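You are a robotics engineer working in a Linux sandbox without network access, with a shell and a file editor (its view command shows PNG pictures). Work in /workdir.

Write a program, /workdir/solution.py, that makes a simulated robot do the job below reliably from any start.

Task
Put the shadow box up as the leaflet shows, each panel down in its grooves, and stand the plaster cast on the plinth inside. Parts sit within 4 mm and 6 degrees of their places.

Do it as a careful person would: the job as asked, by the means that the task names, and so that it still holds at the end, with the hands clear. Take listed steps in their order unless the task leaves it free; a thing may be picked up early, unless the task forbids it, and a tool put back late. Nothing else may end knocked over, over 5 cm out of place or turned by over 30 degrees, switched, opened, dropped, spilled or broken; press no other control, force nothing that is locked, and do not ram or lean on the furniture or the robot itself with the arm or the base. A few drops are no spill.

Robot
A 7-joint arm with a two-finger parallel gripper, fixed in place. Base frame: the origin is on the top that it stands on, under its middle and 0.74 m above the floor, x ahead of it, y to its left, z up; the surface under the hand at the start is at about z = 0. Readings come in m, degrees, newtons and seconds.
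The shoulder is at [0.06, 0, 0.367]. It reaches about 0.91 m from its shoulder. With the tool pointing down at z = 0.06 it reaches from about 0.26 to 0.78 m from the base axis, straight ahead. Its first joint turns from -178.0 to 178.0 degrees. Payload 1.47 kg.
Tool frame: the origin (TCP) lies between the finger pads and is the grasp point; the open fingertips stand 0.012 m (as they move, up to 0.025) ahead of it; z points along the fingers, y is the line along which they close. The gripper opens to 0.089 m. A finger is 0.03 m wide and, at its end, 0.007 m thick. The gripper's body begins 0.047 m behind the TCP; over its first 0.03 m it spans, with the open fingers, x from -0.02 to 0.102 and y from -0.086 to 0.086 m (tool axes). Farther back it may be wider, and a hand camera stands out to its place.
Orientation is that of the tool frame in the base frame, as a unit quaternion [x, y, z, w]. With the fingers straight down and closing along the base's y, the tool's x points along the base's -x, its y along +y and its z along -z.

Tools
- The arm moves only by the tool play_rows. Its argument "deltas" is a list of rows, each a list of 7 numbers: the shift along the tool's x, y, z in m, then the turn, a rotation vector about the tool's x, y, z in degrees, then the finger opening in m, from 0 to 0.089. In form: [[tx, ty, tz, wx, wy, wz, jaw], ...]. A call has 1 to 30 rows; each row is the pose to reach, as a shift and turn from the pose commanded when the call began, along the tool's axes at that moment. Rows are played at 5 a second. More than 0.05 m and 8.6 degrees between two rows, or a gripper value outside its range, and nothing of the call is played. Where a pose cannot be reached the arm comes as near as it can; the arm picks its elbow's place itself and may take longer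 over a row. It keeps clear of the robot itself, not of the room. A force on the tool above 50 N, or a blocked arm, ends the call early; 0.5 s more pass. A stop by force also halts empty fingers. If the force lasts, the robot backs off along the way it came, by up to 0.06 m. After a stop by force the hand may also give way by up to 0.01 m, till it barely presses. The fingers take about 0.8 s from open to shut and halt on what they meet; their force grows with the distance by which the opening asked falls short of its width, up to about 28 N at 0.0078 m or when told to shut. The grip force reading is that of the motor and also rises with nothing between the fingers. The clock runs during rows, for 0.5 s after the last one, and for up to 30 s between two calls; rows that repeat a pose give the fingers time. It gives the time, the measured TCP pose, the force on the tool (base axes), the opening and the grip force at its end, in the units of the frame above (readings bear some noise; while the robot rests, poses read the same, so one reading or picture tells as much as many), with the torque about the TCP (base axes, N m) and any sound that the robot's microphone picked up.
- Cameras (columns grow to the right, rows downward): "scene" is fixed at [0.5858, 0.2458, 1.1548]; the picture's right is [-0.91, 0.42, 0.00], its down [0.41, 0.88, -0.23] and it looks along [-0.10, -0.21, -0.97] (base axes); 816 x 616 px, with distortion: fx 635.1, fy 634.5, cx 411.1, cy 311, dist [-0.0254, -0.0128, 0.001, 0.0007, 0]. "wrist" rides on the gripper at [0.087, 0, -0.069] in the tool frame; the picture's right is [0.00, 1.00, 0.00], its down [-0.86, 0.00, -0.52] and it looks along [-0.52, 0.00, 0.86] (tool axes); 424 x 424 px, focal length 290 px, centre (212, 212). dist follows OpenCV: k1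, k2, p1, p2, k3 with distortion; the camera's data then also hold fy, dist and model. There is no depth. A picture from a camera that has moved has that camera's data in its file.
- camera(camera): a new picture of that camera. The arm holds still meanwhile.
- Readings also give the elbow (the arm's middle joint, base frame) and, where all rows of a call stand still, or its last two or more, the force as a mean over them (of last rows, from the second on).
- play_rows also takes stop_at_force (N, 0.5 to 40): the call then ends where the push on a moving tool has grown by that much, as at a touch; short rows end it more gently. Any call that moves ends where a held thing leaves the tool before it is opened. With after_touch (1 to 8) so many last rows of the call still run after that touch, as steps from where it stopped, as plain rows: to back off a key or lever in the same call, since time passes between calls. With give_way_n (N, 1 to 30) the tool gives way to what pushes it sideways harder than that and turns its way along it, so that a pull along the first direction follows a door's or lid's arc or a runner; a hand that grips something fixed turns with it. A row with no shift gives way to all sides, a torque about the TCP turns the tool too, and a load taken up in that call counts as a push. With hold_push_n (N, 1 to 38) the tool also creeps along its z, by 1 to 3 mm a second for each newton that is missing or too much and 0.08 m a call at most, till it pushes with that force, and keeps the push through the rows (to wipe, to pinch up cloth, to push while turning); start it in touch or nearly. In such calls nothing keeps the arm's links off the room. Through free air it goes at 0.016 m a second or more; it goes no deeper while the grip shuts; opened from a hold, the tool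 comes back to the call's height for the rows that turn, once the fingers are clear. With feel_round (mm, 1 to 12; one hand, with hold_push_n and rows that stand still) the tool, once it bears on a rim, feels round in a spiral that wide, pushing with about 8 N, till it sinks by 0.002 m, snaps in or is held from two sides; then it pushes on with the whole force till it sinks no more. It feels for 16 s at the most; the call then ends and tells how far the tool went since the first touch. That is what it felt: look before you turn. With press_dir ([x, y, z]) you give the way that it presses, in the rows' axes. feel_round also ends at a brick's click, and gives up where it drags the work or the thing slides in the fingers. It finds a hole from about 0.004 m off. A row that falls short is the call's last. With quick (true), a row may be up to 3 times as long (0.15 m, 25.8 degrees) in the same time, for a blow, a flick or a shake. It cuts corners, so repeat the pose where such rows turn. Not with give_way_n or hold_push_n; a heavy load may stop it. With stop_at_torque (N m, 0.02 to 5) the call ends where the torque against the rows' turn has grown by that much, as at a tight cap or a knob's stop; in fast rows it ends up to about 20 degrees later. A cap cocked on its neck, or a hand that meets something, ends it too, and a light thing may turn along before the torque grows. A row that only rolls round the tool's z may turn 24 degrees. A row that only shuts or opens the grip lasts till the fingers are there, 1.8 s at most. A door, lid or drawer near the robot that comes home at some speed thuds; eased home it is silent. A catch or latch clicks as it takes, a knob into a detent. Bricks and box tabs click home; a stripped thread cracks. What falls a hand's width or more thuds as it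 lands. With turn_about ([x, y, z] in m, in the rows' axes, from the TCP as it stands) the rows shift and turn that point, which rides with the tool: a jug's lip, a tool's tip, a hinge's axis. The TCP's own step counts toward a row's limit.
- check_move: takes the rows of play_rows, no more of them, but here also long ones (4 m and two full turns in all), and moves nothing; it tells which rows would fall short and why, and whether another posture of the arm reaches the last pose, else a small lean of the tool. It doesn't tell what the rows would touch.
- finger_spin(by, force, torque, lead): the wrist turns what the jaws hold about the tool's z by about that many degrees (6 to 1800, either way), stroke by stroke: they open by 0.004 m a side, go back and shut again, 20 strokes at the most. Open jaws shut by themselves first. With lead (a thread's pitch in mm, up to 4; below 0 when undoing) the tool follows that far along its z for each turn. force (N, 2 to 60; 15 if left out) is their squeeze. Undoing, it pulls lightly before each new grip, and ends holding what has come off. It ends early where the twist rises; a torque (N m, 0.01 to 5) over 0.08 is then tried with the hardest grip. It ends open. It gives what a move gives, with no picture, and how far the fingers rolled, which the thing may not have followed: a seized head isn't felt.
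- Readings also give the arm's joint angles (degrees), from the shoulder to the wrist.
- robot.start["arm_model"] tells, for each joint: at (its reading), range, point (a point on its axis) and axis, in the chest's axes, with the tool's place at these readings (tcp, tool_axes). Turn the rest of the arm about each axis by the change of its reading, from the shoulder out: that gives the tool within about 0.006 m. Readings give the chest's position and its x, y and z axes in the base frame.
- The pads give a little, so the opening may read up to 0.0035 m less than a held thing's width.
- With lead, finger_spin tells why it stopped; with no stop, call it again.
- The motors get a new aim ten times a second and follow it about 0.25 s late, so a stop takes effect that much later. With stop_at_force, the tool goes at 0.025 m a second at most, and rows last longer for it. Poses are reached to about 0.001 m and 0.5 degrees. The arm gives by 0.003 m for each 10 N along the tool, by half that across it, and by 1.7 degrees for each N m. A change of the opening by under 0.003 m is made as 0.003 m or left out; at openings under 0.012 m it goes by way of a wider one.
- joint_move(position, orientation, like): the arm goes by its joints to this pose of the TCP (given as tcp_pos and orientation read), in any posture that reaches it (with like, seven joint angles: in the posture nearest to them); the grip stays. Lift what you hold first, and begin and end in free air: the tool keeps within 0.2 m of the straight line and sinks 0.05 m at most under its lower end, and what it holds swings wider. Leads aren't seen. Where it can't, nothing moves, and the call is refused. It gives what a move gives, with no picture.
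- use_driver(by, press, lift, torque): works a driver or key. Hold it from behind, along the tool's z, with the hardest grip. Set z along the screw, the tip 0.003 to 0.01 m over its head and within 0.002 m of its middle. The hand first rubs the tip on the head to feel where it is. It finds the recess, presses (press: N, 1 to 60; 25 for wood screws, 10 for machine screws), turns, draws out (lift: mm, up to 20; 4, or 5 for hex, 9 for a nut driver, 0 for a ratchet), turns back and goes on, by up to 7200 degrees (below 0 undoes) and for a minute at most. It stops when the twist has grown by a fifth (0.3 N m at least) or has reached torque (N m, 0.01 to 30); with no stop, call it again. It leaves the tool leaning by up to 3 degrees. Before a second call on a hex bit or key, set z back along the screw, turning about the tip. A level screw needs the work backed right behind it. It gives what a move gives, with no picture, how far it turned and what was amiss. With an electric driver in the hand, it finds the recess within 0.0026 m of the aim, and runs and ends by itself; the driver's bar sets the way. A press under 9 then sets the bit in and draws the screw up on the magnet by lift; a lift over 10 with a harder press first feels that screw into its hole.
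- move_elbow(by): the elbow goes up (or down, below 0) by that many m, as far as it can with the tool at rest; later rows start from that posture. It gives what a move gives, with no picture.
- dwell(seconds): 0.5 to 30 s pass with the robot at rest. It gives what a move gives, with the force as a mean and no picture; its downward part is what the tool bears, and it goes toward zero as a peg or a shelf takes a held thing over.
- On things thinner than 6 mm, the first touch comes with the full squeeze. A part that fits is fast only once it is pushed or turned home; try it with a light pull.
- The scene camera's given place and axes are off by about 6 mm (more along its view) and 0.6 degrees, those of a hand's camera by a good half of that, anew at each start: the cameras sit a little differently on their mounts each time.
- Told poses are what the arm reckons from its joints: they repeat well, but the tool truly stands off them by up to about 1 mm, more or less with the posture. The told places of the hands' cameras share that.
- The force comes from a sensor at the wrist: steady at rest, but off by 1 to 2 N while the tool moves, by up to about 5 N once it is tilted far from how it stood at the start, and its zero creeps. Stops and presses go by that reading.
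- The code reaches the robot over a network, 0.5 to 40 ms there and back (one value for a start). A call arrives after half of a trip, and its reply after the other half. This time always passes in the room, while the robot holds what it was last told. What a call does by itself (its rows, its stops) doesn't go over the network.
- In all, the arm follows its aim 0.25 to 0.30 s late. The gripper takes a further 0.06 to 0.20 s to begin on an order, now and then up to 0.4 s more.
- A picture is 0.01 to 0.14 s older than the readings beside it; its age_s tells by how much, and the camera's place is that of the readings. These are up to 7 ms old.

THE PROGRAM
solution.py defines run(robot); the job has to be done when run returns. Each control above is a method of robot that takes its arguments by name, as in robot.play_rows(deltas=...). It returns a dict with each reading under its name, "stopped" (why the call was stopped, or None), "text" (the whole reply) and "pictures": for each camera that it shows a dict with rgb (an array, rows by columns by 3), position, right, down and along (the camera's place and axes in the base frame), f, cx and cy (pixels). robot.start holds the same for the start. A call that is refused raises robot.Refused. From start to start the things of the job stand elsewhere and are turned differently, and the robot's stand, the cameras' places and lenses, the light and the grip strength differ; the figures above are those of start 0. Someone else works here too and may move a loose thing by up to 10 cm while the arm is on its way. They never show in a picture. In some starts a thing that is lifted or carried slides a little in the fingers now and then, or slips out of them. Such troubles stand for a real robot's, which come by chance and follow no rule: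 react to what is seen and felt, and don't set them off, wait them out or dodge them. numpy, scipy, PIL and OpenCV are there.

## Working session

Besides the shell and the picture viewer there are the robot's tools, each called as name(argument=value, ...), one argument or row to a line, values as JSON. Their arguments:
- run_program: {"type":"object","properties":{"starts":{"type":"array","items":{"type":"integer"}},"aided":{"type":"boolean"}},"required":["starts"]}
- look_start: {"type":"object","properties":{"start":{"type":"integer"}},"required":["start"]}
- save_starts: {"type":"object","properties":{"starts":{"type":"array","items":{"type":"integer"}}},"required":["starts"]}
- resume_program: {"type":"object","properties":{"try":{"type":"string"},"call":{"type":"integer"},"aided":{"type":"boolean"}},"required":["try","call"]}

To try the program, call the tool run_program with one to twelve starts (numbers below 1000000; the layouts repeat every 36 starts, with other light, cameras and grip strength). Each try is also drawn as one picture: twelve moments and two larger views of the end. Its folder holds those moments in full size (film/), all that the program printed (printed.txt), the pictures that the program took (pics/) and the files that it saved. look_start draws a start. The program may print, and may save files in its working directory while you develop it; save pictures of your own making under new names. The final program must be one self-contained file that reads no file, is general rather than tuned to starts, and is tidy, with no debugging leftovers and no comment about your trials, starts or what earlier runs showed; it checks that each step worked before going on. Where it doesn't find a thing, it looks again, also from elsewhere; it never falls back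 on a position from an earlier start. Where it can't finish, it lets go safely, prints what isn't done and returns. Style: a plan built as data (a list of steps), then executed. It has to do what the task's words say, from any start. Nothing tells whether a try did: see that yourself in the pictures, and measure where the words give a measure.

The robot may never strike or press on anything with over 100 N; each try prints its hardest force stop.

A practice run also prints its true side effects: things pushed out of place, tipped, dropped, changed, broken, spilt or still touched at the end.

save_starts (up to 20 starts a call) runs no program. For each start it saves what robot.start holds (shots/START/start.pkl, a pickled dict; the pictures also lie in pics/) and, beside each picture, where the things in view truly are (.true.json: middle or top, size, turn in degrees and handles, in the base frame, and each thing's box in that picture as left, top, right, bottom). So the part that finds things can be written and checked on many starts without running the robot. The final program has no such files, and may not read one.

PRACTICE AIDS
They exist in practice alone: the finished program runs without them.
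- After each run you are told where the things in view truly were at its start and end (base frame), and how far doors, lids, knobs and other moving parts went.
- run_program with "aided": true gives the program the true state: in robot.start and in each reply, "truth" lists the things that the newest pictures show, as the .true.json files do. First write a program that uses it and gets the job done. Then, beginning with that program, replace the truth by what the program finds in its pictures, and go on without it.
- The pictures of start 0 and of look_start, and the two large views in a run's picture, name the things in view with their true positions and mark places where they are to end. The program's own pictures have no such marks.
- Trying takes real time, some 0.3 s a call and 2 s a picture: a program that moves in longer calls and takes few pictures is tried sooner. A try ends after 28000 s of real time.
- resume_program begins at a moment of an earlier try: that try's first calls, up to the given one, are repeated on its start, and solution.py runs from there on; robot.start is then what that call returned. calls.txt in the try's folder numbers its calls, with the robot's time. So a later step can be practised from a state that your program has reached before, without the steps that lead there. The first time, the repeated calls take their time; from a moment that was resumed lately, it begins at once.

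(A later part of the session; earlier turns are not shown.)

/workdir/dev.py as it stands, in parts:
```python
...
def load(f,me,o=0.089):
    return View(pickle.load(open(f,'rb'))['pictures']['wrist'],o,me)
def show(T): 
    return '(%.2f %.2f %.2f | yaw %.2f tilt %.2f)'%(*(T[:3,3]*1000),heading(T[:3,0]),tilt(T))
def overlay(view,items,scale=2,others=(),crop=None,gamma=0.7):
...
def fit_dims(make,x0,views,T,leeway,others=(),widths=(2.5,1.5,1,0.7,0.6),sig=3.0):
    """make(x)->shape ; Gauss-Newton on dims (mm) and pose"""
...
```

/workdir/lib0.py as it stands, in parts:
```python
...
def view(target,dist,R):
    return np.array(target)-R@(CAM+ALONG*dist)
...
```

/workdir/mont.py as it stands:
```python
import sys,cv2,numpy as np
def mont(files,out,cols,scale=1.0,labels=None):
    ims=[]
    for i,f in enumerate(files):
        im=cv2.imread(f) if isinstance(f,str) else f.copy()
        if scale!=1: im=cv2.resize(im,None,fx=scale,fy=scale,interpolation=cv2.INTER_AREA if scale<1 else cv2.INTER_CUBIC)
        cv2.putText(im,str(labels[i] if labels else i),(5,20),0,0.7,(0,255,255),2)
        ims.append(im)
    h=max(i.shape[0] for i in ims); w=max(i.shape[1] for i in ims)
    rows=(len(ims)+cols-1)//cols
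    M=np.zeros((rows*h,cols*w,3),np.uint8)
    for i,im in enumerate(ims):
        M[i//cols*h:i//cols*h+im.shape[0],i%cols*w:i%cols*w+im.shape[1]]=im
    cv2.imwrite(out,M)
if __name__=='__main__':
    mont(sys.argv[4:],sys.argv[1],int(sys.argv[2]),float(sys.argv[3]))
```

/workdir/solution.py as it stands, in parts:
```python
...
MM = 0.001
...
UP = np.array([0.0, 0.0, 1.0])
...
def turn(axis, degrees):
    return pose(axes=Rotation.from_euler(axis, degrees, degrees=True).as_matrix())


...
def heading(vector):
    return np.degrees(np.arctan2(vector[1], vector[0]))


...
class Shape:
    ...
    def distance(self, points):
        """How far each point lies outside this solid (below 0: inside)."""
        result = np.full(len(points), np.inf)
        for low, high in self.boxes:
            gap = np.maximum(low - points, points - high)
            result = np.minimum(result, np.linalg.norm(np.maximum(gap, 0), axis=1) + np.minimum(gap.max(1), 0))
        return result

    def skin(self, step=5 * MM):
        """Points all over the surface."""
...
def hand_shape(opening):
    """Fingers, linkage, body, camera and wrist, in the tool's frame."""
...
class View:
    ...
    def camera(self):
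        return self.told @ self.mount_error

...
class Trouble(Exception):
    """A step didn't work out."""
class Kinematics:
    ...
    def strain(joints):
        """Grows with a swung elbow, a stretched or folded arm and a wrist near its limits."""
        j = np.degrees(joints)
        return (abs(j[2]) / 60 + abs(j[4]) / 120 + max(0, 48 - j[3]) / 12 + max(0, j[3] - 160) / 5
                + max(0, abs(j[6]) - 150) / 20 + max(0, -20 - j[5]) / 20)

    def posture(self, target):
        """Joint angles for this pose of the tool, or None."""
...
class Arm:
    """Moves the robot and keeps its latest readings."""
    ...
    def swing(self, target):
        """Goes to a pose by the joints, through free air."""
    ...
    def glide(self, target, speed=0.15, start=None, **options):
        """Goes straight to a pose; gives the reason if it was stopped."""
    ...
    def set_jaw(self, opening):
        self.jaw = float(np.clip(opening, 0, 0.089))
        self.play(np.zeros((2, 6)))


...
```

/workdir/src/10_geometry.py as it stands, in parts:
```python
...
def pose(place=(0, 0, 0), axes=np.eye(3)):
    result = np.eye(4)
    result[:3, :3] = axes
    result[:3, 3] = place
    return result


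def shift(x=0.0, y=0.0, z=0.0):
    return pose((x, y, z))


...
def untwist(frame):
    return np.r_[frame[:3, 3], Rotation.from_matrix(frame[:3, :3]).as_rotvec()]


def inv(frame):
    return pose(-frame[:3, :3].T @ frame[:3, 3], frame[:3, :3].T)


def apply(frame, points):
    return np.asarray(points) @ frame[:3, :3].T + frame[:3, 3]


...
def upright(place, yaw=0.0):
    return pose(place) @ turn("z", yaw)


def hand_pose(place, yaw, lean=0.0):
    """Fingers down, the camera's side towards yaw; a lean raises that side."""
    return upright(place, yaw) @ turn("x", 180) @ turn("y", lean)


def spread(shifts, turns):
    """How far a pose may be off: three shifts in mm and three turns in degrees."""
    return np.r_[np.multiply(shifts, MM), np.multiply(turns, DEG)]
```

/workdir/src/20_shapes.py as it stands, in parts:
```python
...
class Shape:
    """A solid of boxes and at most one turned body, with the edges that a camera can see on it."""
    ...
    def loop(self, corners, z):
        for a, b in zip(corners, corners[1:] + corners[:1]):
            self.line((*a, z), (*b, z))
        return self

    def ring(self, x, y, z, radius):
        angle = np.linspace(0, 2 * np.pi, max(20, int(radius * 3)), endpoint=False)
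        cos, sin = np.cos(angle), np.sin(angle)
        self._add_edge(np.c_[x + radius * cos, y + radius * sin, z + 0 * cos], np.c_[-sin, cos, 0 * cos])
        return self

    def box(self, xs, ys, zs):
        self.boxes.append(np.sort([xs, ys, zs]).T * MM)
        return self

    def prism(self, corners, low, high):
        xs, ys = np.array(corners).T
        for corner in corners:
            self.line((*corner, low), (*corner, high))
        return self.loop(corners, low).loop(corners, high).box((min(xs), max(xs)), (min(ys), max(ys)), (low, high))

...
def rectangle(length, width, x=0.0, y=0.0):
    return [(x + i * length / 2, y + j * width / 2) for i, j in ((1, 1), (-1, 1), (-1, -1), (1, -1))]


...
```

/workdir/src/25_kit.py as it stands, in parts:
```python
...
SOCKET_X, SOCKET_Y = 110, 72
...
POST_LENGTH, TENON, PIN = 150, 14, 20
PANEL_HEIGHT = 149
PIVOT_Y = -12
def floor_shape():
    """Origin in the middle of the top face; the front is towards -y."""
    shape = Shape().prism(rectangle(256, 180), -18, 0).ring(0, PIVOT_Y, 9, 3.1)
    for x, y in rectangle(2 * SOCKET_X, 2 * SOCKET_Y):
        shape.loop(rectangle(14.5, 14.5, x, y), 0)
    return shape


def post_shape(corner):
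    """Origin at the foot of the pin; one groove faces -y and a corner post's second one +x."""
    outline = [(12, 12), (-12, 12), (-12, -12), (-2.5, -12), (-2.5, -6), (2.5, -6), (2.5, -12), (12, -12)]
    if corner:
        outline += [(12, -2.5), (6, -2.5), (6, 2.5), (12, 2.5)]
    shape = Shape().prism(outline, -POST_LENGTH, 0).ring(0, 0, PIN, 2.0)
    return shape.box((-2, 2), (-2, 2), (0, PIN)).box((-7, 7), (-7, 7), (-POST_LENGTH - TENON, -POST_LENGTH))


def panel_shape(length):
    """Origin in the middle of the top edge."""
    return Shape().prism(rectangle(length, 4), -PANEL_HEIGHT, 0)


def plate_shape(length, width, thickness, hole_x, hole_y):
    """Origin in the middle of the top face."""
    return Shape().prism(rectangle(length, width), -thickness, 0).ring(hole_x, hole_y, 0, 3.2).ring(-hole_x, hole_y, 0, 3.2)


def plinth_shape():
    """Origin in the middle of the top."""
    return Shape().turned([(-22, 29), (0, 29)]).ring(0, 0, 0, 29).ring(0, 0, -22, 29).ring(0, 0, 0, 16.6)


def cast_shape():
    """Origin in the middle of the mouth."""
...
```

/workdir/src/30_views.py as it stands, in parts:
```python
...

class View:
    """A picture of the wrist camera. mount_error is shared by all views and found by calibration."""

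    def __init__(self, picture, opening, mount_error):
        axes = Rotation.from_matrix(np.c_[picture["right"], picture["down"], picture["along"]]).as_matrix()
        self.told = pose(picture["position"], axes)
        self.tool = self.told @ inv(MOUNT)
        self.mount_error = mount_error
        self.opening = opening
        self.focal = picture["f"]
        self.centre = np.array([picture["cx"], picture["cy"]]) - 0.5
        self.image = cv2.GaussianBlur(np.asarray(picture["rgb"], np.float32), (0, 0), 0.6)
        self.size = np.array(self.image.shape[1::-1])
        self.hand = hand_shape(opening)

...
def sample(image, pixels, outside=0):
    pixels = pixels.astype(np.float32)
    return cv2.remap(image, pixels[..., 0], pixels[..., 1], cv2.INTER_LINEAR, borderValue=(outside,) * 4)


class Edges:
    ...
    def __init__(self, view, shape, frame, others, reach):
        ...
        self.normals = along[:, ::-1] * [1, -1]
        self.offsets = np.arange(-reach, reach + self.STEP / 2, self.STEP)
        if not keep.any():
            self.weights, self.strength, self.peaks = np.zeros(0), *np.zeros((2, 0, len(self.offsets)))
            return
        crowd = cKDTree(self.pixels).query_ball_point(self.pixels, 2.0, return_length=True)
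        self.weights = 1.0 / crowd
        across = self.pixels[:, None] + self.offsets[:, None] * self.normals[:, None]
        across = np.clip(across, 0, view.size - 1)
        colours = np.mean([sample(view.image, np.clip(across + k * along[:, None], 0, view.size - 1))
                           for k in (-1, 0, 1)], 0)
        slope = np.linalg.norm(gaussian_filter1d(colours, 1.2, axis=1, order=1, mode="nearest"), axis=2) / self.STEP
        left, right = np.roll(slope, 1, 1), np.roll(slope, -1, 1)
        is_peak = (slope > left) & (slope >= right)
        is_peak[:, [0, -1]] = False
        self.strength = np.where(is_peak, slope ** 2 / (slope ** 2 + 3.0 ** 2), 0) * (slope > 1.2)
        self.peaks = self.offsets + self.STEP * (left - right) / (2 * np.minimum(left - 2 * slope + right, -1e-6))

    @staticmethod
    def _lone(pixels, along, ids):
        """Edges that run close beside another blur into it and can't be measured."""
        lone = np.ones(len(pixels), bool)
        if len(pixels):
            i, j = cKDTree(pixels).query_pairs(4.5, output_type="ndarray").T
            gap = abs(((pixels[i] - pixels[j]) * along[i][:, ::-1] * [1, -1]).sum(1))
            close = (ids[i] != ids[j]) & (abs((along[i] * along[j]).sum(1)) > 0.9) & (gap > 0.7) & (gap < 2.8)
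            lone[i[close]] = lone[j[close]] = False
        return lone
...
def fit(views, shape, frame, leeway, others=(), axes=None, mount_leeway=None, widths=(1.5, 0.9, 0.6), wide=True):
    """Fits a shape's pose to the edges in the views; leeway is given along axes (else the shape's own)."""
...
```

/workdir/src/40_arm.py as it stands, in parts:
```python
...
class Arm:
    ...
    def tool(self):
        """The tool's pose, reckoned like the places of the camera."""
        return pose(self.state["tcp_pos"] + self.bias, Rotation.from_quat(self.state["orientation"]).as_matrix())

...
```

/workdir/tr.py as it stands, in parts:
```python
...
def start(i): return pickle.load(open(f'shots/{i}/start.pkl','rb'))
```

```bash
cd /workdir && cat runs/007_start0/printed.txt | cut -c1-250
```

```text
cal (410.62 66.76 17.89 | yaw 59.43 tilt 0.03) 0.7402444069917423 [-0.51  0.4  -1.9  -0.25 -0.33 -0.2 ]
post (704.91 -216.97 169.19 | yaw 135.77 tilt 0.18) 0.8266070094163792
None [0.45 0.08 0.19 0.23 0.21 0.19]
time_s: 24.9; tcp_pos: [0.7061, -0.217, 0.1538]; orientation: [0.926, -0.378, 0.004, -0.001]; force: [-0.3, 0.2, 0.3]; mean force: [-0.15, 0.14, 0.15]; wrist_torque: [-0.06, -0.02, 0.0]; opening: 0.0241; gripper_force: 28.2; joint angles:
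None [0.2, 0.0, -0.7]
[ 0.22  0.21 -0.45] 0.0241 28.0
inhand [-1.02  0.08 -0.55 -0.19  0.2  -0.12] 0.8652447152713604 [0.25 0.09 0.17 0.09 0.1  0.25]
floor (410.62 67.27 17.59 | yaw 59.39 tilt 0.04) 0.885497984146651
move [-0.94  0.6  18.8 ] [ 0.2   0.07 -0.19]
  rest [-0.94  0.6  19.  ]
  cam  [-0.97  0.53 18.78] [ 0.23  0.15 -0.23]
move [-0.02  0.54 17.08] [ 0.16  0.22 -0.19]
  rest [ 0.3   0.6  17.08]
  cam  [-0.12  0.53 17.66] [ 0.23  0.16 -0.26]
move [-0.1  -1.42 17.96] [-0.31  0.1   0.32]
  rest [-0.1  -1.42 17.96]
  cam  [-0.11 -1.28 17.82] [-0.25  0.12  0.25]
move [-0.12  0.43 17.72] [ 0.1   0.12 -0.19]
  rest [-0.48  0.75 17.62]
  cam  [-0.36  1.17 17.65] [ 0.24  0.16 -0.24]
(0, 0) [-0.62  0.55 18.25] -> [ 0.22 -0.43 -0.45] stopped in row 8: the force on the tool changed by as much as was asked; the commanded pose now lies on the row's line, as far along as the tool got [ 0.45 -0.04  0.66] [-0.01, 0.04, 0.0]
(0.5, 0) [ 1.7   0.07 17.46] -> [ 0.01 -0.08 -0.85] stopped in row 7: the force on the tool changed by as much as was asked; the commanded pose now lies on the row's line, as far along as the tool got [0.29 0.53 0.47] [0.02, 0.0, 0.01]
(1, 0) [ 1.63 -0.42 18.06] -> [ 0.65  0.13 -0.95] stopped in row 8: the force on the tool changed by as much as was asked; the commanded pose now lies on the row's line, as far along as the tool got [0.22 0.01 0.67] [-0.01, 0.02, 0.0]
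(1.5, 0) [ 0.28 -0.72 17.85] -> [ 1.69  0.43 -0.85] stopped in row 7: the force on the tool changed by as much as was asked; the commanded pose now lies on the row's line, as far along as the tool got [0.09 0.01 0.51] [0.01, 0.09, 0.0]
(2, 0) [ 1.56 -0.53 18.65] -> [ 2.02 -0.02 -0.84] stopped in row 8: the force on the tool changed by as much as was asked; the commanded pose now lies on the row's line, as far along as the tool got [0.37 0.05 0.34] [0.0, 0.1, 0.0]
(3, 0) [ 1.86  0.35 17.55] -> [ 2.72  0.77 -0.75] stopped in row 7: the force on the tool changed by as much as was asked; the commanded pose now lies on the row's line, as far along as the tool got [-0.18 -0.43  0.24] [0.01, 0.05, 0.01]
(-0.5, 0) [-0.28 -0.87 18.15] -> [-0.84 -0.5  13.25] stopped in row 5: the force on the tool changed by as much as was asked; the commanded pose now lies on the row's line, as far along as the tool got [0.49 0.08 0.43] [0.02, 0.11, -0.01]
(-1, 0) [-1.27 -0.34 18.36] -> [-0.75  0.5  13.16] stopped in row 4: the force on the tool changed by as much as was asked; the commanded pose now lies on the row's line, as far along as the tool got [0.66 0.   0.19] [-0.08, 0.07, 0.01]
(-1.5, 0) [-1.11  0.05 18.16] -> [-0.95  0.08 13.26] stopped in row 4: the force on the tool changed by as much as was asked; the commanded pose now lies on the row's line, as far along as the tool got [-0.11  0.02  0.41] [0.0, 0.04, -0.01]
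(-2, 0) [-1.92 -0.03 18.26] -> [-0.74 -0.26 13.16] stopped in row 4: the force on the tool changed by as much as was asked; the commanded pose now lies on the row's line, as far along as the tool got [ 0.18 -0.46  0.39] [0.05, 0.09, 0.0]
(0, 1) [ 0.51  0.37 18.96] -> [-0.44  0.5  13.05] stopped in row 4: the force on the tool changed by as much as was asked; the commanded pose now lies on the row's line, as far along as the tool got [ 0.04 -0.11  0.42] [0.02, 0.11, 0.0]
(0, -1) [ 0.04 -0.3  17.26] -> [ 0.19 -1.15 13.26] stopped in row 4: the force on the tool changed by as much as was asked; the commanded pose now lies on the row's line, as far along as the tool got [ 0.15 -0.15  0.57] [0.04, 0.08, 0.0]
(0, 2) [-1.11  1.84 18.25] -> [ 0.07  2.03 13.15] stopped in row 4: the force on the tool changed by as much as was asked; the commanded pose now lies on the row's line, as far along as the tool got [ 0.31 -0.39  0.58] [-0.04, 0.07, 0.0]
(0, -2) [-0.59 -2.71 17.76] -> [-0.29 -1.84 13.06] stopped in row 4: the force on the tool changed by as much as was asked; the commanded pose now lies on the row's line, as far along as the tool got [-0.12  0.04  0.71] [0.0, 0.06, 0.0]
inhand [-1.25  0.07 -0.97 -0.35  1.61 -0.2 ] 0.8530243350973034
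floor (410.85 67.26 17.68 | yaw 59.40 tilt 0.05) 0.8628627385999916
stopped in row 7: the force on the tool changed by as much as was asked; the commanded pose now lies on the row's line, as far along as the tool got [ 2.72  0.55 -0.25]
time_s: 135.5
tcp_pos: [0.2945, 0.0102, 0.1497]
orientation: [-0.498, 0.867, 0.006, 0.015]
force: [-0.5, 1.7, 7.3]
mean force: [-0.36, 0.2, 7.5]
wrist_torque: [0.3, 0.15, 0.01]
opening: 0.0241
gripper_force: 28.5
joint angles: [0.2, -26.8, 2.4, 176.7, 5.3, 28.9, 118.0]
elbow: [-0.0251, 0.0018, 0.6519]
joints allow a turn about the tool's z of: [70.0, -340.0]
the tool went since the first touch: [0.0007, -0.0005, -0.0016]
chest position: [-0.0001, 0.0001, 0.3669]
chest axes: [[1.0, 0.0, 0.0], [0.0, 1.0, 0.0], [0.0, 0.0, 1.0]] [ 2.84 -0.13 -1.84]
post [ 1.37  0.15 -0.88 -0.    0.16  0.41] 0.8176113352573025
floor (410.84 67.29 17.71 | yaw 59.37 tilt 0.05) 0.8771466886117513
```

```bash
cd /workdir && cat >> dev.py <<'E'
U=spread((1,1,1),(1,1,1))
def loadv(f,me=None):
    d=pickle.load(open(f,'rb')); return View(d['pictures']['wrist'],d['opening'],d['me'] if me is None else me)
E
cat > t1.py <<'E'
from dev import *
R='runs/007_start0/'
sh=post_shape(True); G=hand_pose((0,0,-.015),180,0)
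F0=upright((.41062,.06727,.0176),59.39)
for me in (None,np.load('tmp/me0.npy')):
  ims=[]
  for n in ('a2','a3','a4'):
    v=loadv(R+n+'.pkl',me); goal=F0@shift(-.11,.072,.15)
    P=v.tool@inv(G) if n!='a4' else goal
    r=fit([v],sh,P,spread((3,.5,3),(.3,2,.3)),axes=v.tool)
    f=fit([v],floor_shape(),F0,spread((2,2,2),(.5,.5,.5)),[(sh,r.pose)]); print(n,show(f.pose),f.error/U)
    goal=f.pose@shift(-.11,.072,.15)
    print('  tip',(apply(inv(goal)@r.pose,(0,0,-.164))-(0,0,-.164))*1000,untwist(inv(goal)@r.pose)/U,untwist(inv(v.tool)@r.pose@G)/U)
    its=[(sh,r.pose),(floor_shape(),f.pose)]
    ims.append(overlay(v,its,2,its))
    if n!='a3': ims.append(overlay(v,[],4,crop=(106,110,318,322)))
mont(ims[:2]+ims[3:],'tmp/m1.png',2)
E
python3 t1.py
```

```text
a2 (410.49 67.29 18.13 | yaw 59.52 tilt 0.36) [0.16 0.25 0.65 0.3  0.16 0.1 ]
  tip [-0.    1.36 17.43] [ 1.12  1.02 17.42  0.12  0.39 -0.36] [-1.03  0.03 -0.54 -0.24  0.15 -0.12]
a3 (410.70 67.24 18.38 | yaw 59.50 tilt 0.42) [0.15 0.19 0.6  0.3  0.16 0.1 ]
  tip [-3.47 -1.12 17.79] [ 1.18 -1.52 17.72  0.15  1.63  0.28] [-1.24  0.09 -0.97 -0.32  1.61 -0.08]
a4 (410.80 67.32 17.69 | yaw 59.35 tilt 0.09) [0.11 0.15 0.25 0.19 0.11 0.06]
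  tip [ 0.91 -0.13 -1.04] [ 1.54 -0.32 -1.05  0.07  0.22  0.21] [ 0.12 -1.48 65.   -0.49  1.75  0.12]
a2 (410.56 67.01 17.45 | yaw 59.47 tilt 0.45) [0.17 0.25 0.65 0.3  0.15 0.1 ]
  tip [ 0.03  1.33 17.33] [ 1.15  1.07 17.32  0.09  0.39 -0.33] [-0.74 -0.22  0.28 -0.27  0.09 -0.11]
a3 (410.80 66.96 17.68 | yaw 59.45 tilt 0.52) [0.15 0.19 0.61 0.31 0.16 0.1 ]
  tip [-3.45 -1.13 17.74] [ 1.2  -1.46 17.66  0.12  1.62  0.3 ] [-0.93 -0.17 -0.16 -0.36  1.53 -0.06]
a4 (410.91 67.13 16.95 | yaw 59.30 tilt 0.12) [0.11 0.15 0.25 0.19 0.11 0.06]
  tip [ 0.92 -0.15 -1.07] [ 1.54 -0.32 -1.07  0.06  0.22  0.25] [ 0.33 -1.69 65.82 -0.53  1.69  0.15]
```

View /workdir/tmp/m1.png

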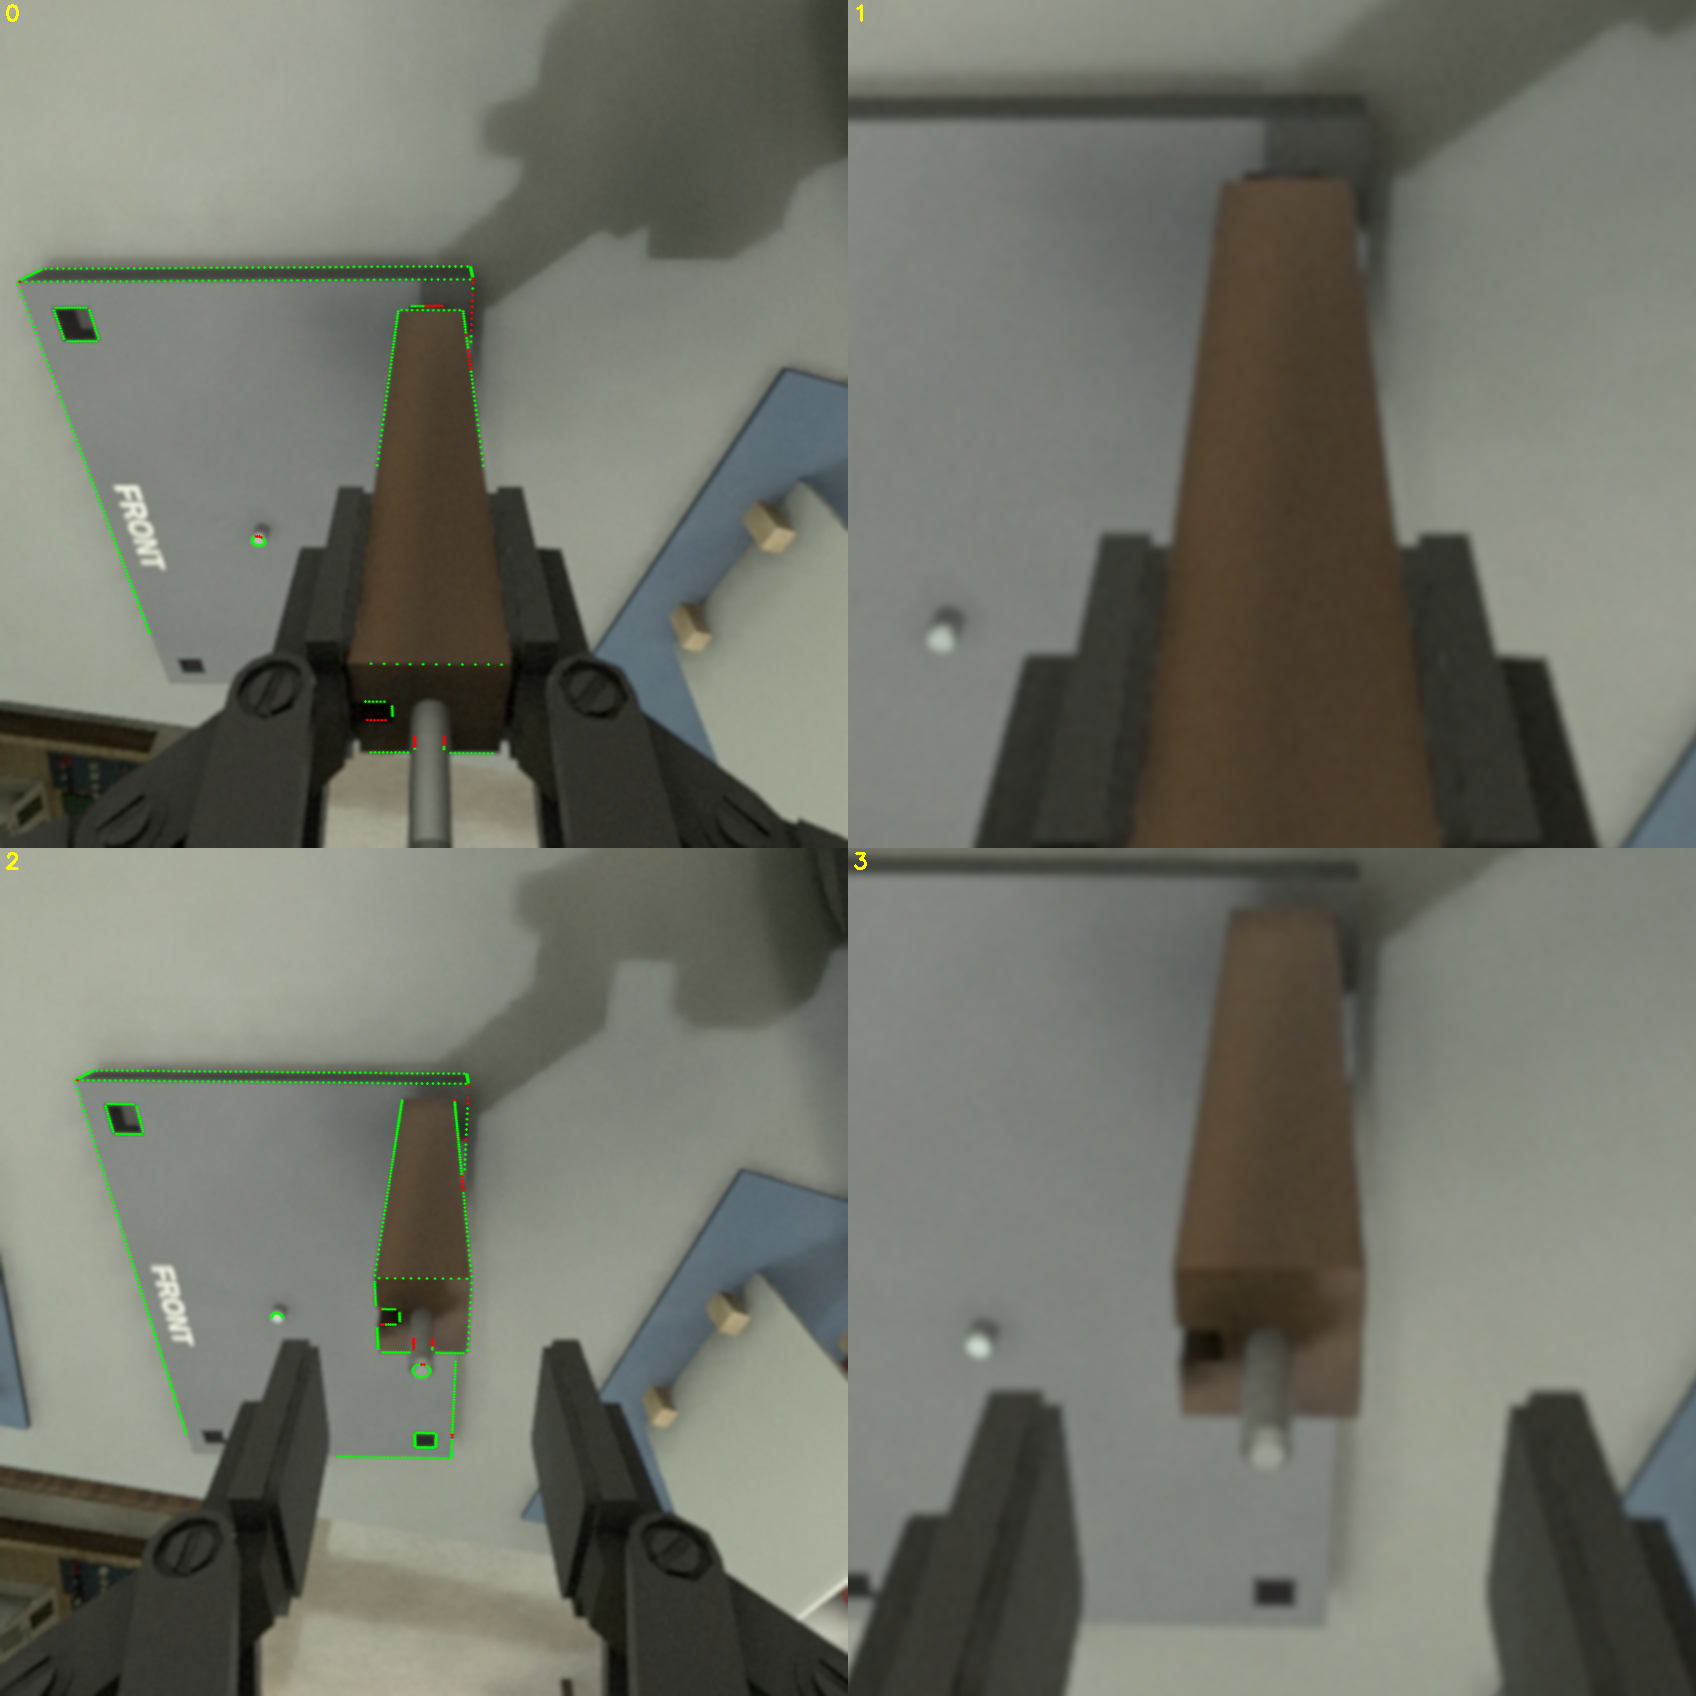

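```bash
cd /workdir && python3 - <<'E'
s=open('src/30_views.py').read()
old=s[s.index("        across = np.clip(across, 0"):s.index("    @staticmethod\n    def _lone")]
new='''        light = np.mean([sample(view.light, np.clip(across + k * along[:, None], 0, view.size - 1)) for k in (-1, 0, 1)], 0)
        slope = np.linalg.norm(gaussian_filter1d(light, 1.2, axis=1, order=1, mode="nearest"), axis=2) / self.STEP
        left, right = np.roll(slope, 1, 1), np.roll(slope, -1, 1)
        is_peak = (slope > left) & (slope >= right)
        is_peak[:, [0, -1]] = False
        contrast = slope * 255 / GAMMA * (light.mean(2) + 1e-3) ** (1 / GAMMA - 1)
        self.strength = np.where(is_peak & (contrast > 1.2), contrast ** 2 / (contrast ** 2 + 3.0 ** 2), 0)
        self.peaks = self.offsets + self.STEP * (left - right) / (2 * np.minimum(left - 2 * slope + right, -1e-9))

'''
s=s.replace(old,new)
s=s.replace("        self.size =","        self.light = cv2.GaussianBlur((np.asarray(picture[\"rgb\"], np.float32) / 255) ** GAMMA, (0, 0), 0.6)\n        self.size =")
s=s.replace("class View:","GAMMA = 2.2\n\n\nclass View:",1).replace("]])\n\n\nGAMMA","]])\nGAMMA")
open('src/30_views.py','w').write(s)
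E
cat > t1.py <<'E'
import dev
from dev import *
def floor(d):
    L,W,sock,sx,sy,h,pin,py,ph=d
    s=Shape().prism(rectangle(L,W),-h,0).ring(0,py,ph,pin)
    for x in(-sx,sx):
        for y in(-sy,sy): s.loop(rectangle(sock,sock,x,y),0)
    return s
def post(d,corner):
    w,g,gd,L,pr,ph=d; h=w/2; g=g/2
    c=[(h,h),(-h,h),(-h,-h),(-g,-h),(-g,gd-h),(g,gd-h),(g,-h),(h,-h)]
    if corner: c+=[(h,-g),(h-gd,-g),(h-gd,g),(h,g)]
    return Shape().prism(c,-L,0).ring(0,0,ph,pr).box((-pr,pr),(-pr,pr),(0,ph))
def plate(d,ys=0):
    L,W,h,hx,hy,r=d
    return Shape().prism(rectangle(L,W),-h,0).ring(hx,hy,0,r).ring(-hx,hy,0,r)
for gam in (1.0,1.5,2.2):
  dev.GAMMA=gam; print('gamma',gam)
  me=np.load('tmp/me0.npy')
  V=[load(f'runs/006_start0/k{k}.pkl',me) for k in range(9)]+[load(f'runs/005_start0/f{k}.pkl',me) for k in range(3)]
  F=upright((0.411,0.067,0.0175),59.3)
  r=fit(V,floor_shape(),F,spread((3,3,3),(.1,.1,1)),mount_leeway=spread((3,3,3),(.4,.4,.4)),wide=False); F=r.pose; print(show(F),r.share,untwist(me)/U)
  d,F,e=fit_dims(floor,[256.1,180.1,14.5,110,72,18.1,3.1,-12,9],V,F,spread((3,3,3),(.1,.1,1)),widths=(1,.7)); print(d,show(F))
  V=[load(f'runs/005_start0/p{k}.pkl',me) for k in range(5)]
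  its=[]
  for c,xy in((1,(.797,-.125)),(0,(.752,-.1715)),(1,(.7063,-.218)),(0,(.661,-.2645))):
    d=[24.1,5.1,6,150.1,2.1,20]
    d,T,e=fit_dims(lambda d:post(d,c),d,V,upright((*xy,.170),136),spread((3,3,3),(1,1,1)),widths=(2,1.5,1,.7)); print(d,show(T)); its.append((post(d,c),T))
  V2=V+[load(f'runs/005_start0/{k}.pkl',me) for k in ('r0','r1','p5')]
  for d,T in(([168.1,24.1,10.1,72,0,3.3],upright((.6997,-.1374,.015),46.3)),([244.1,56.1,6.1,110,16,3.3],upright((.574,-.075,.0185),-134.2))):
    d,T,e=fit_dims(plate,d,V2,T,spread((3,3,3),(1,1,1)),its[:4],widths=(1.5,1,.7)); print(d,show(T))
E
python3 t1.py
```

```text
gamma 1.0
(410.75 66.87 17.20 | yaw 59.35 tilt 0.12) 0.7378343496818165 [-0.85 -0.48 -1.48 -0.33 -0.3  -0.15]
[256.08 179.97  14.44 109.99  71.98  17.18   3.16 -11.83   8.97] (410.78 66.84 17.18 | yaw 59.35 tilt 0.15)
[ 23.44   4.95   5.55 150.37   2.01  20.36] (797.21 -124.76 169.50 | yaw 135.26 tilt 0.21)
[ 23.84   4.93   5.94 149.47   2.01  20.27] (751.69 -171.35 169.87 | yaw 136.05 tilt 0.08)
[ 23.51   5.13   5.88 148.85   2.02  20.38] (706.31 -217.96 169.65 | yaw 135.50 tilt 0.21)
[ 23.62   4.95   5.67 148.83   1.85  20.1 ] (660.92 -264.69 169.77 | yaw 135.57 tilt 0.28)
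[168.45  24.26   9.59  72.13  -0.04   3.23] (699.62 -137.33 14.58 | yaw 46.38 tilt 0.89)
[244.4   55.82   5.63 110.3   16.01   3.26] (573.82 -75.09 18.29 | yaw -134.24 tilt 0.07)
gamma 1.5
(410.75 66.86 17.25 | yaw 59.35 tilt 0.12) 0.740377170219036 [-0.88 -0.5  -1.47 -0.34 -0.3  -0.14]
[256.05 179.94  14.69 110.01  71.99  17.59   3.01 -11.82   9.04] (410.79 66.84 17.24 | yaw 59.35 tilt 0.15)
[ 23.57   5.21   5.74 150.44   1.94  20.27] (797.25 -124.77 169.55 | yaw 135.42 tilt 0.16)
[ 23.83   5.13   6.03 149.59   1.96  20.28] (751.72 -171.36 169.86 | yaw 136.01 tilt 0.09)
[ 23.59   5.4    6.   149.01   1.95  20.33] (706.30 -217.97 169.66 | yaw 135.43 tilt 0.21)
[ 23.68   5.19   5.77 148.84   1.82  20.07] (660.92 -264.73 169.73 | yaw 135.69 tilt 0.29)
[168.25  24.16   9.79  72.13  -0.04   3.43] (699.60 -137.35 14.59 | yaw 46.39 tilt 0.23)
[244.38  55.73   5.59 110.24  15.97   3.46] (573.78 -75.03 18.39 | yaw -134.26 tilt 0.09)
gamma 2.2
(410.76 66.85 17.32 | yaw 59.35 tilt 0.12) 0.7285619328701305 [-0.97 -0.53 -1.46 -0.34 -0.28 -0.14]
[256.03 179.91  14.96 110.02  71.99  18.15   2.84 -11.81   8.99] (410.80 66.85 17.32 | yaw 59.36 tilt 0.15)
[ 23.72   5.49   5.94 150.58   1.9   20.17] (797.30 -124.77 169.59 | yaw 135.57 tilt 0.11)
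[ 23.78   5.43   6.1  149.77   1.9   20.3 ] (751.75 -171.36 169.85 | yaw 135.94 tilt 0.09)
[ 23.69   5.66   6.13 149.28   1.86  20.29] (706.28 -217.98 169.67 | yaw 135.34 tilt 0.21)
[ 23.75   5.48   5.87 148.87   1.77  20.  ] (660.92 -264.78 169.69 | yaw 135.84 tilt 0.31)
[168.05  24.05  10.13  72.14  -0.03   3.63] (699.59 -137.38 14.55 | yaw 46.39 tilt 0.52)
[244.38  55.63   5.56 110.18  16.04   3.69] (573.71 -74.97 18.51 | yaw -134.26 tilt 0.09)
```

```bash
cd /workdir && python3 - <<'E'
s=open('src/25_kit.py').read()
s=s.replace("rectangle(14.5, 14.5, x, y)","rectangle(15, 15, x, y)").replace("ring(0, PIVOT_Y, 9, 3.1)","ring(0, PIVOT_Y, 9, 2.9)")
a=s.index("    outline = [(12, 12)"); b=s.index("    return shape.box((-2, 2)")
s=s[:a]+'''    w, g, d = 11.9, 2.75, 6
    outline = [(w, w), (-w, w), (-w, -w), (-g, -w), (-g, -d), (g, -d), (g, -w), (w, -w)]
    if corner:
        outline += [(w, -g), (d, -g), (d, g), (w, g)]
    shape = Shape().prism(outline, -POST_LENGTH, 0).ring(0, 0, PIN, 1.9)
'''+s[b:]
s=s.replace("box((-2, 2), (-2, 2), (0, PIN))","box((-2.5, 2.5), (-2.5, 2.5), (0, PIN - 0.5))")
s=s.replace("    return Shape().prism(rectangle(length, width), -thickness, 0).ring(hole_x, hole_y, 0, 3.2).ring(-hole_x, hole_y, 0, 3.2)","    shape = Shape().prism(rectangle(length, width), -thickness, 0)\n    return shape.ring(hole_x, hole_y, 0, 3.6).ring(-hole_x, hole_y, 0, 3.6)")
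s+='''class Kind:
    """A sort of part: its shape, the ways to hold it and how it goes into its place.

    grips are (pose of the tool on the part, width between the pads, cost); turns are the turns about its own
    z that leave it the same; entry is how far it travels from first meeting its seat till it is home."""

    def __init__(self, name, shape, grips, turns, entry, gap=8):
        self.name, self.shape, self.grips, self.entry, self.gap = name, shape, grips, entry * MM, gap * MM
        self.turns = [turn("z", degrees) for degrees in turns]
        self.skin = shape.skin()


def grips(width, depth, yaws, leans=(0,), aside=0, backs=(0,), cost=0.0):
    """Grips with the TCP depth mm under the part's origin, aside mm towards the camera and back mm less deep."""
    return [(turn("z", yaw) @ hand_pose((aside * MM, 0, -depth * MM), 0, lean) @ shift(z=-back * MM), width * MM,
             cost + abs(lean) / 30 + (lean < 0) * 0.5 + back / 4)
            for yaw in yaws for lean in leans for back in backs]


ROUND, SQUARE, ENDS = range(0, 360, 15), range(0, 360, 90), (0, 180)
POST_GRIPS = grips(24, 15, SQUARE, (0, 12, 22, 30)) + grips(24, 30, SQUARE, (45, -45), backs=(20, 24, 28))
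CAST_GRIPS = (grips(46, 38, ROUND) + grips(30, 3, ROUND, cost=2)
              + grips(46, 45, ENDS, (40, 50, 60, -30, -40, -50), backs=(0, 5, 10, 14)))

FLOOR = Kind("stage floor", floor_shape(), [], [0], 0)
CORNER_POST = Kind("corner post", post_shape(True), POST_GRIPS, [0], TENON)
END_POST = Kind("end post", post_shape(False), POST_GRIPS, [0], TENON)
PLINTH = Kind("plinth", plinth_shape(), grips(58, -2, ROUND, backs=(0, 2, 4, 6)), ROUND, 9)
CAST = Kind("cast", cast_shape(), CAST_GRIPS, ROUND, 4)
BACK_PANEL = Kind("back panel", panel_shape(206), grips(4, 20, ENDS, aside=40), ENDS, POST_LENGTH, gap=12)
RED_PANEL = Kind("red panel", panel_shape(130), grips(4, 20, ENDS), ENDS, POST_LENGTH, gap=12)
WHITE_PANEL = Kind("white panel", panel_shape(130), grips(4, 20, ENDS), ENDS, POST_LENGTH, gap=12)
RAIL = Kind("tie rail", plate_shape(168, 24, 10, SOCKET_Y, 0), grips(24, -17, ENDS, backs=(0, 1.5, 3)), ENDS, PIN, gap=6)
ROOF = Kind("roof shade", plate_shape(244, 56, 6, SOCKET_X, 16), grips(56, -11, ENDS, aside=25), [0], PIN - 10)


class Step:
    """One part to be fitted; its place is given in the floor's frame, in mm and degrees."""

    def __init__(self, name, kind, x, y, z, yaw):
        self.name, self.kind, self.place = name, kind, upright(np.array([x, y, z]) * MM, yaw)


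PLAN = [
    Step("back left post", CORNER_POST, -SOCKET_X, SOCKET_Y, POST_LENGTH, 0),
    Step("back right post", CORNER_POST, SOCKET_X, SOCKET_Y, POST_LENGTH, -90),
    Step("front left post", END_POST, -SOCKET_X, -SOCKET_Y, POST_LENGTH, 180),
    Step("front right post", END_POST, SOCKET_X, -SOCKET_Y, POST_LENGTH, 180),
    Step("plinth", PLINTH, 0, PIVOT_Y, 22, 0),
    Step("plaster cast", CAST, 0, PIVOT_Y, 22 - 4 + 91, 0),
    Step("back panel", BACK_PANEL, 0, SOCKET_Y, PANEL_HEIGHT, 0),
    Step("red panel", RED_PANEL, -SOCKET_X, 0, PANEL_HEIGHT, 90),
    Step("white panel", WHITE_PANEL, SOCKET_X, 0, PANEL_HEIGHT, 90),
    Step("left tie rail", RAIL, -SOCKET_X, 0, POST_LENGTH + 10, 90),
    Step("right tie rail", RAIL, SOCKET_X, 0, POST_LENGTH + 10, 90),
    Step("roof shade", ROOF, 0, SOCKET_Y - 16, POST_LENGTH + 16, 0),
]


'''
open('src/25_kit.py','w').write(s)
E
cat > src/60_job.py <<'E'
# ---------------------------------------------------------------- the job

CLEAR_HEIGHT = 0.23
STAND = Shape().box((-170, 170), (-170, 170), (0, 100))


class Part:
    def __init__(self, kind, frame):
        self.kind, self.pose, self.step = kind, frame, None


class Job:
    def __init__(self, robot):
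        self.arm = Arm(robot)
        self.parts = []
        self.floor = None
        self.held = None
        self.in_hand = None

    # ---- what stands where

    def solids(self, but=None):
        return [(part.kind.shape, part.pose) for part in self.parts + [self.floor] if part is not but]

    def obstacles(self, but):
        points = [apply(part.pose, part.kind.skin) for part in self.parts + [self.floor] if part is not but]
        return np.concatenate(points + [STAND.skin(10 * MM)])

    def look(self):
        view = self.arm.look()
        if self.held:
            self.held.pose = view.tool @ self.in_hand
        return view

    def survey(self):
        self.arm.glide(shift(z=0.12) @ self.arm.tool)
        views = []
        for azimuth in sorted((-55, -15, 25, 65), key=lambda a: a * -np.sign(self.arm.tool[1, 3])):
            self.arm.swing(turn("z", azimuth) @ hand_pose((0.51, 0, 0.54), 0, 31))
            views.append(self.look())
        self.floor, self.parts = find_all(self, views)

    def calibrate(self):
        """Finds how the wrist camera truly sits, from views of the floor from all round."""
        place = self.floor.pose[:3, 3]
        views = []
        for yaw, lean, height in ((130, 0, 0.27), (45, 15, 0.25), (-45, 15, 0.25), (-130, 0, 0.27)):
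            self.arm.swing(hand_pose((*place[:2], height), heading(place) + yaw, lean))
            views.append(self.look())
        result = fit(views, FLOOR.shape, self.floor.pose, spread((5, 5, 0.3), (0.03, 0.03, 2)), self.solids(self.floor),
                     mount_leeway=spread((3, 3, 3), (0.4, 0.4, 0.4)), widths=(6, 4, 2.5, 1.5, 0.9, 0.6))
        trace("cal", result, self.arm.mount_error)
        self.floor.pose = result.pose

    # ---- choosing a grip

    def awkwardness(self, tool, opening, obstacles):
        """The cost of coming down to this pose of the tool; infinite if it can't be done."""
        hand = hand_shape(opening)
        corners = np.array([corner for box in hand.boxes for corner in itertools.product(*box.T)])
        if apply(tool, corners)[:, 2].min() < 1.0 * MM:
            return np.inf
        near = obstacles[np.linalg.norm(obstacles[:, :2] - tool[:2, 3], axis=1) < 0.25]
        near = np.concatenate([near - lift * UP for lift in (0, 0.015, 0.03, 0.05, 0.08)])
        near = apply(inv(tool), near[near[:, 2] > tool[2, 3] - 0.1])
        near = near[(abs(near[:, :2]) < [0.135, 0.105]).all(1) & (near[:, 2] < 0.045)]
        room = hand.distance(near).min(initial=0.02)
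        joints = self.arm.kinematics.posture(tool) if room > 1.0 * MM else None
        if joints is None:
            return np.inf
        return self.arm.kinematics.strain(joints) + 3 * max(0, 1 - room / 0.012) ** 2

    def choose(self, step, parts):
        """The easiest part and grip for a step."""
        options = []
        for part in parts:
            obstacles = self.obstacles(part)
            for grip, width, cost in step.kind.grips:
                cost += self.awkwardness(part.pose @ grip, width + 2 * step.kind.gap, obstacles)
                if np.isfinite(cost):
                    options.append((cost, part, grip, width))
        best = (np.inf,)
        for cost, part, grip, width in sorted(options, key=lambda option: option[0])[:8]:
            if cost < best[0]:
                total = cost + self.choose_goal(step, part, inv(grip), width)[0]
                best = min(best, (total, part, grip, width), key=lambda option: option[0])
        if not np.isfinite(best[0]):
            raise Trouble(f"there is no way to take the {step.kind.name}")
        trace("choose", best[0], best[2])
        return best[1:]

    def choose_goal(self, step, part, in_hand, width):
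        """The cheapest of the turns in which the part may go to its place."""
        obstacles = self.obstacles(part)
        costs = [self.awkwardness(self.floor.pose @ step.place @ spin @ inv(in_hand), width + 2 * step.kind.gap, obstacles)
                 for spin in step.kind.turns]
        return min(costs), step.place @ step.kind.turns[int(np.argmin(costs))]

    # ---- moving

    def hang(self):
        """How far the hand and what it holds reach below the TCP."""
        if not self.held:
            return 0.04
        return max(0.04, np.linalg.norm(apply(self.in_hand, self.held.kind.skin), axis=1).max())

    def travel(self, target):
        """Up, across and down to a pose."""
        height = CLEAR_HEIGHT + self.hang()
        if self.arm.tool[2, 3] < height - 0.01:
            self.move(shift(z=height - self.arm.tool[2, 3]) @ self.arm.tool)
        self.arm.swing(shift(z=max(0, height - target[2, 3])) @ target)
        self.check_hold()
        if target[2, 3] < height - MM:
            self.move(target)

    def move(self, target, speed=0.2, **options):
        stopped = self.arm.glide(target, speed, **options)
        self.check_hold()
        if stopped:
            raise Trouble(f"the arm was stopped: {stopped}")

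    def check_hold(self):
        if self.held and self.arm.opening < self.width - max(2.5 * MM, 0.2 * self.width):
            trace("lost", self.arm.state["text"])
            self.held = None
            raise Trouble("the part slipped out of the fingers")

    # ---- the steps

    def pick(self, step):
        kind = step.kind
        part, grip, width = self.choose(step, [part for part in self.parts if part.kind is kind and not part.step])
        self.arm.jaw = min(0.089, width + 2 * kind.gap + 0.02)
        self.travel(shift(z=0.08) @ part.pose @ grip)
        view = self.look()
        result = fit([view], kind.shape, part.pose, spread((4, 4, 1.5), (1, 1, 2)), self.solids(part))
        trace("pick", result, inv(part.pose) @ result.pose)
        if result.share < 0.35:
            raise Trouble(f"the {kind.name} isn't where it was")
        part.pose = result.pose
        self.arm.jaw = min(0.089, width + 2 * kind.gap)
        self.move(shift(z=0.045) @ part.pose @ grip, start=view.tool)
        self.move(part.pose @ grip, stop_at_force=6)
        self.arm.set_jaw(0)
        trace("grip", self.arm.opening, self.arm.state["force"])
        if abs(self.arm.opening - width) > 3.5 * MM:
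            raise Trouble(f"the fingers missed the {kind.name}")
        self.held, self.width, self.in_hand = part, width, inv(self.arm.tool) @ part.pose
        self.move(shift(z=0.03) @ self.arm.tool, 0.04)
        return part

    def measure(self, view):
        """Where the held part sits in the fingers, and where the floor is."""
        part = self.held
        result = fit([view], part.kind.shape, part.pose, spread((3, 0.7, 3), (0.5, 2.5, 0.5)), axes=view.tool)
        trace("held", result, inv(view.tool) @ result.pose @ inv(self.in_hand))
        part.pose, self.in_hand = result.pose, inv(view.tool) @ result.pose
        result = fit([view], FLOOR.shape, self.floor.pose, spread((1.5, 1.5, 0.5), (0.05, 0.05, 0.4)), self.solids(self.floor))
        trace("floor", result, inv(self.floor.pose) @ result.pose)
        if result.support > 40:
            self.floor.pose = result.pose

    def seat(self, step):
        kind, arm = step.kind, self.arm
        place = self.choose_goal(step, self.held, self.in_hand, self.width)[1]
        foot = np.array([0, 0, kind.skin[:, 2].min()])
        self.travel(shift(z=kind.entry + 0.03) @ self.floor.pose @ place @ inv(self.in_hand))
        for dx, dy in ((0, 0), (0, 0), (1, 0), (-1, 0), (0, 1), (0, -1), (1, 1), (-1, -1), (1, -1), (-1, 1)):
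            view = self.look()
            self.measure(view)
            goal = self.floor.pose @ place @ shift(dx * MM, dy * MM)

            def miss():
                return apply(goal, foot) - apply(arm.tool @ self.in_hand, foot)

            self.move(shift(z=kind.entry + 0.005) @ goal @ inv(self.in_hand), 0.04, start=view.tool)
            trace("above", miss() / MM)
            arm.glide(pose(miss() + (kind.entry - 0.006) * UP) @ arm.tool, 0.015, stop_at_force=4)
            self.check_hold()
            trace("enter", miss() / MM, arm.state["force"], bool(arm.state["stopped"]))
            if -miss()[2] < kind.entry - 0.002:
                arm.glide(shift(z=miss()[2] - 0.003) @ arm.tool, 0.025, stop_at_force=8)
                self.check_hold()
                trace("home", miss() / MM, arm.state["force"], bool(arm.state["stopped"]))
                if -miss()[2] < 0.002:
                    break
            self.move(shift(z=miss()[2] + kind.entry + 0.012) @ arm.tool, 0.05)
        else:
            raise Trouble(f"the {kind.name} doesn't go into its place")
        part, self.held = self.held, None
        part.pose, part.step = arm.tool @ self.in_hand, step
        arm.set_jaw(self.width + 2 * kind.gap)
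        self.move(shift(z=0.07) @ arm.tool, 0.1)
        view = self.look()
        result = fit([view], kind.shape, goal, spread((2, 2, 2), (1, 1, 1)), self.solids(part))
        trace("check", result, inv(goal) @ result.pose)
        part.pose = self.floor.pose @ place


def run(robot):
    job = Job(robot)
    job.survey()
    job.calibrate()
    for step in PLAN:
        print("==", step.name)
        try:
            job.pick(step)
            job.seat(step)
        except Trouble as trouble:
            print("not done:", step.name, trouble)
            job.look()
            robot.camera(camera="scene")
            return
    job.move(shift(z=0.1) @ job.arm.tool)
E
cat > devhead.py <<'E'


import pickle
np.set_printoptions(precision=2,suppress=True,linewidth=200)
_U=spread((1,1,1),(1,1,1))
_N=[0]; _ARM=[None]
def trace(tag,*a):
    out=[]
    for x in a:
        if isinstance(x,Fit): out.append('share %.2f sup %d'%(x.share,x.support))
        elif isinstance(x,np.ndarray) and x.shape==(4,4): out.append(str(untwist(x)/_U))
        elif isinstance(x,float): out.append('%.4f'%x)
        else: out.append(str(x).replace('\n','; ')[:330])
    print('  t%.0f v%d %s:'%(_ARM[0].state['time_s'] if _ARM[0] else 0,_N[0]-1,tag),*out)
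_init=Arm.__init__
def _i(self,robot): _init(self,robot); _ARM[0]=self
Arm.__init__=_i
def _look(self):
    r=self.robot.camera(camera="wrist"); p=r["pictures"]["wrist"]
    v=View(p,self.opening,self.mount_error); self.bias=v.tool[:3,3]-self.state['tcp_pos']
    q={k:w for k,w in p.items() if k!='rgb'}; q['png']=cv2.imencode('.png',np.asarray(p['rgb']))[1]
    J=_JOB[0]
    pickle.dump(dict(pic=q,opening=self.opening,me=self.mount_error.copy(),truth=r.get('truth'),t=self.state['time_s'],
        parts=[(a.kind.name,a.pose,a.step is not None,a is J.held) for a in J.parts+([J.floor] if J.floor else [])],in_hand=J.in_hand),open('v%03d.pkl'%_N[0],'wb')); _N[0]+=1
    return v
Arm.look=_look
_JOB=[None]; _ji=Job.__init__
def _j(self,robot): _ji(self,robot); _JOB[0]=self
Job.__init__=_j
E
cat > truthfind.py <<'E'
def find_all(job,views):
    T=job.arm.robot.camera(camera='scene')['truth']+job.arm.robot.start['truth']; parts=[]; seen=[]
    back=[np.array(t['centre']) for t in T if t['name']=='back panel'][0]
    for t in T:
        c=np.array(t['centre'])
        if any(n==t['name'] and np.linalg.norm(c-d)<0.01 for n,d in seen): continue
        seen.append((t['name'],c))
        k={'stage floor':FLOOR,'corner post':CORNER_POST,'end post':END_POST,'back panel':BACK_PANEL,'tie rail':RAIL,'roof shade':ROOF,'turning plinth':PLINTH,'plaster cast':CAST}.get(t['name'])
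        if t['name']=='side panel': k=RED_PANEL if np.linalg.norm(c-back)<0.13 else WHITE_PANEL
        if k is None: continue
        top=k.skin[:,2].max()+(0.009 if k is FLOOR else 0)
        P=upright(c,t['yaw'])@shift(z=t['size'][2]/2-top)
        if k is FLOOR: floor=Part(k,P)
        else: parts.append(Part(k,P))
    return floor,parts
E
cat >> dev.py <<'E'
def trace(*a): pass
KN={k.name:k for k in (FLOOR,CORNER_POST,END_POST,PLINTH,CAST,BACK_PANEL,RED_PANEL,WHITE_PANEL,RAIL,ROOF)}
def V(run,n,me=None):
    f=glob.glob(f'/workdir/runs/{run:03d}_*/v{n:03d}.pkl')[0]
    d=pickle.load(open(f,'rb')); p=dict(d['pic']); p['rgb']=cv2.imdecode(p['png'],1)
    v=View(p,d['opening'],d['me'] if me is None else me); v.d=d
    v.parts=[(KN[n],(v.tool@d['in_hand'] if h else T),s,h) for n,T,s,h in d['parts']]
    return v
E
cat src/*.py devhead.py truthfind.py > solution.py
```

```text
(no output)
```

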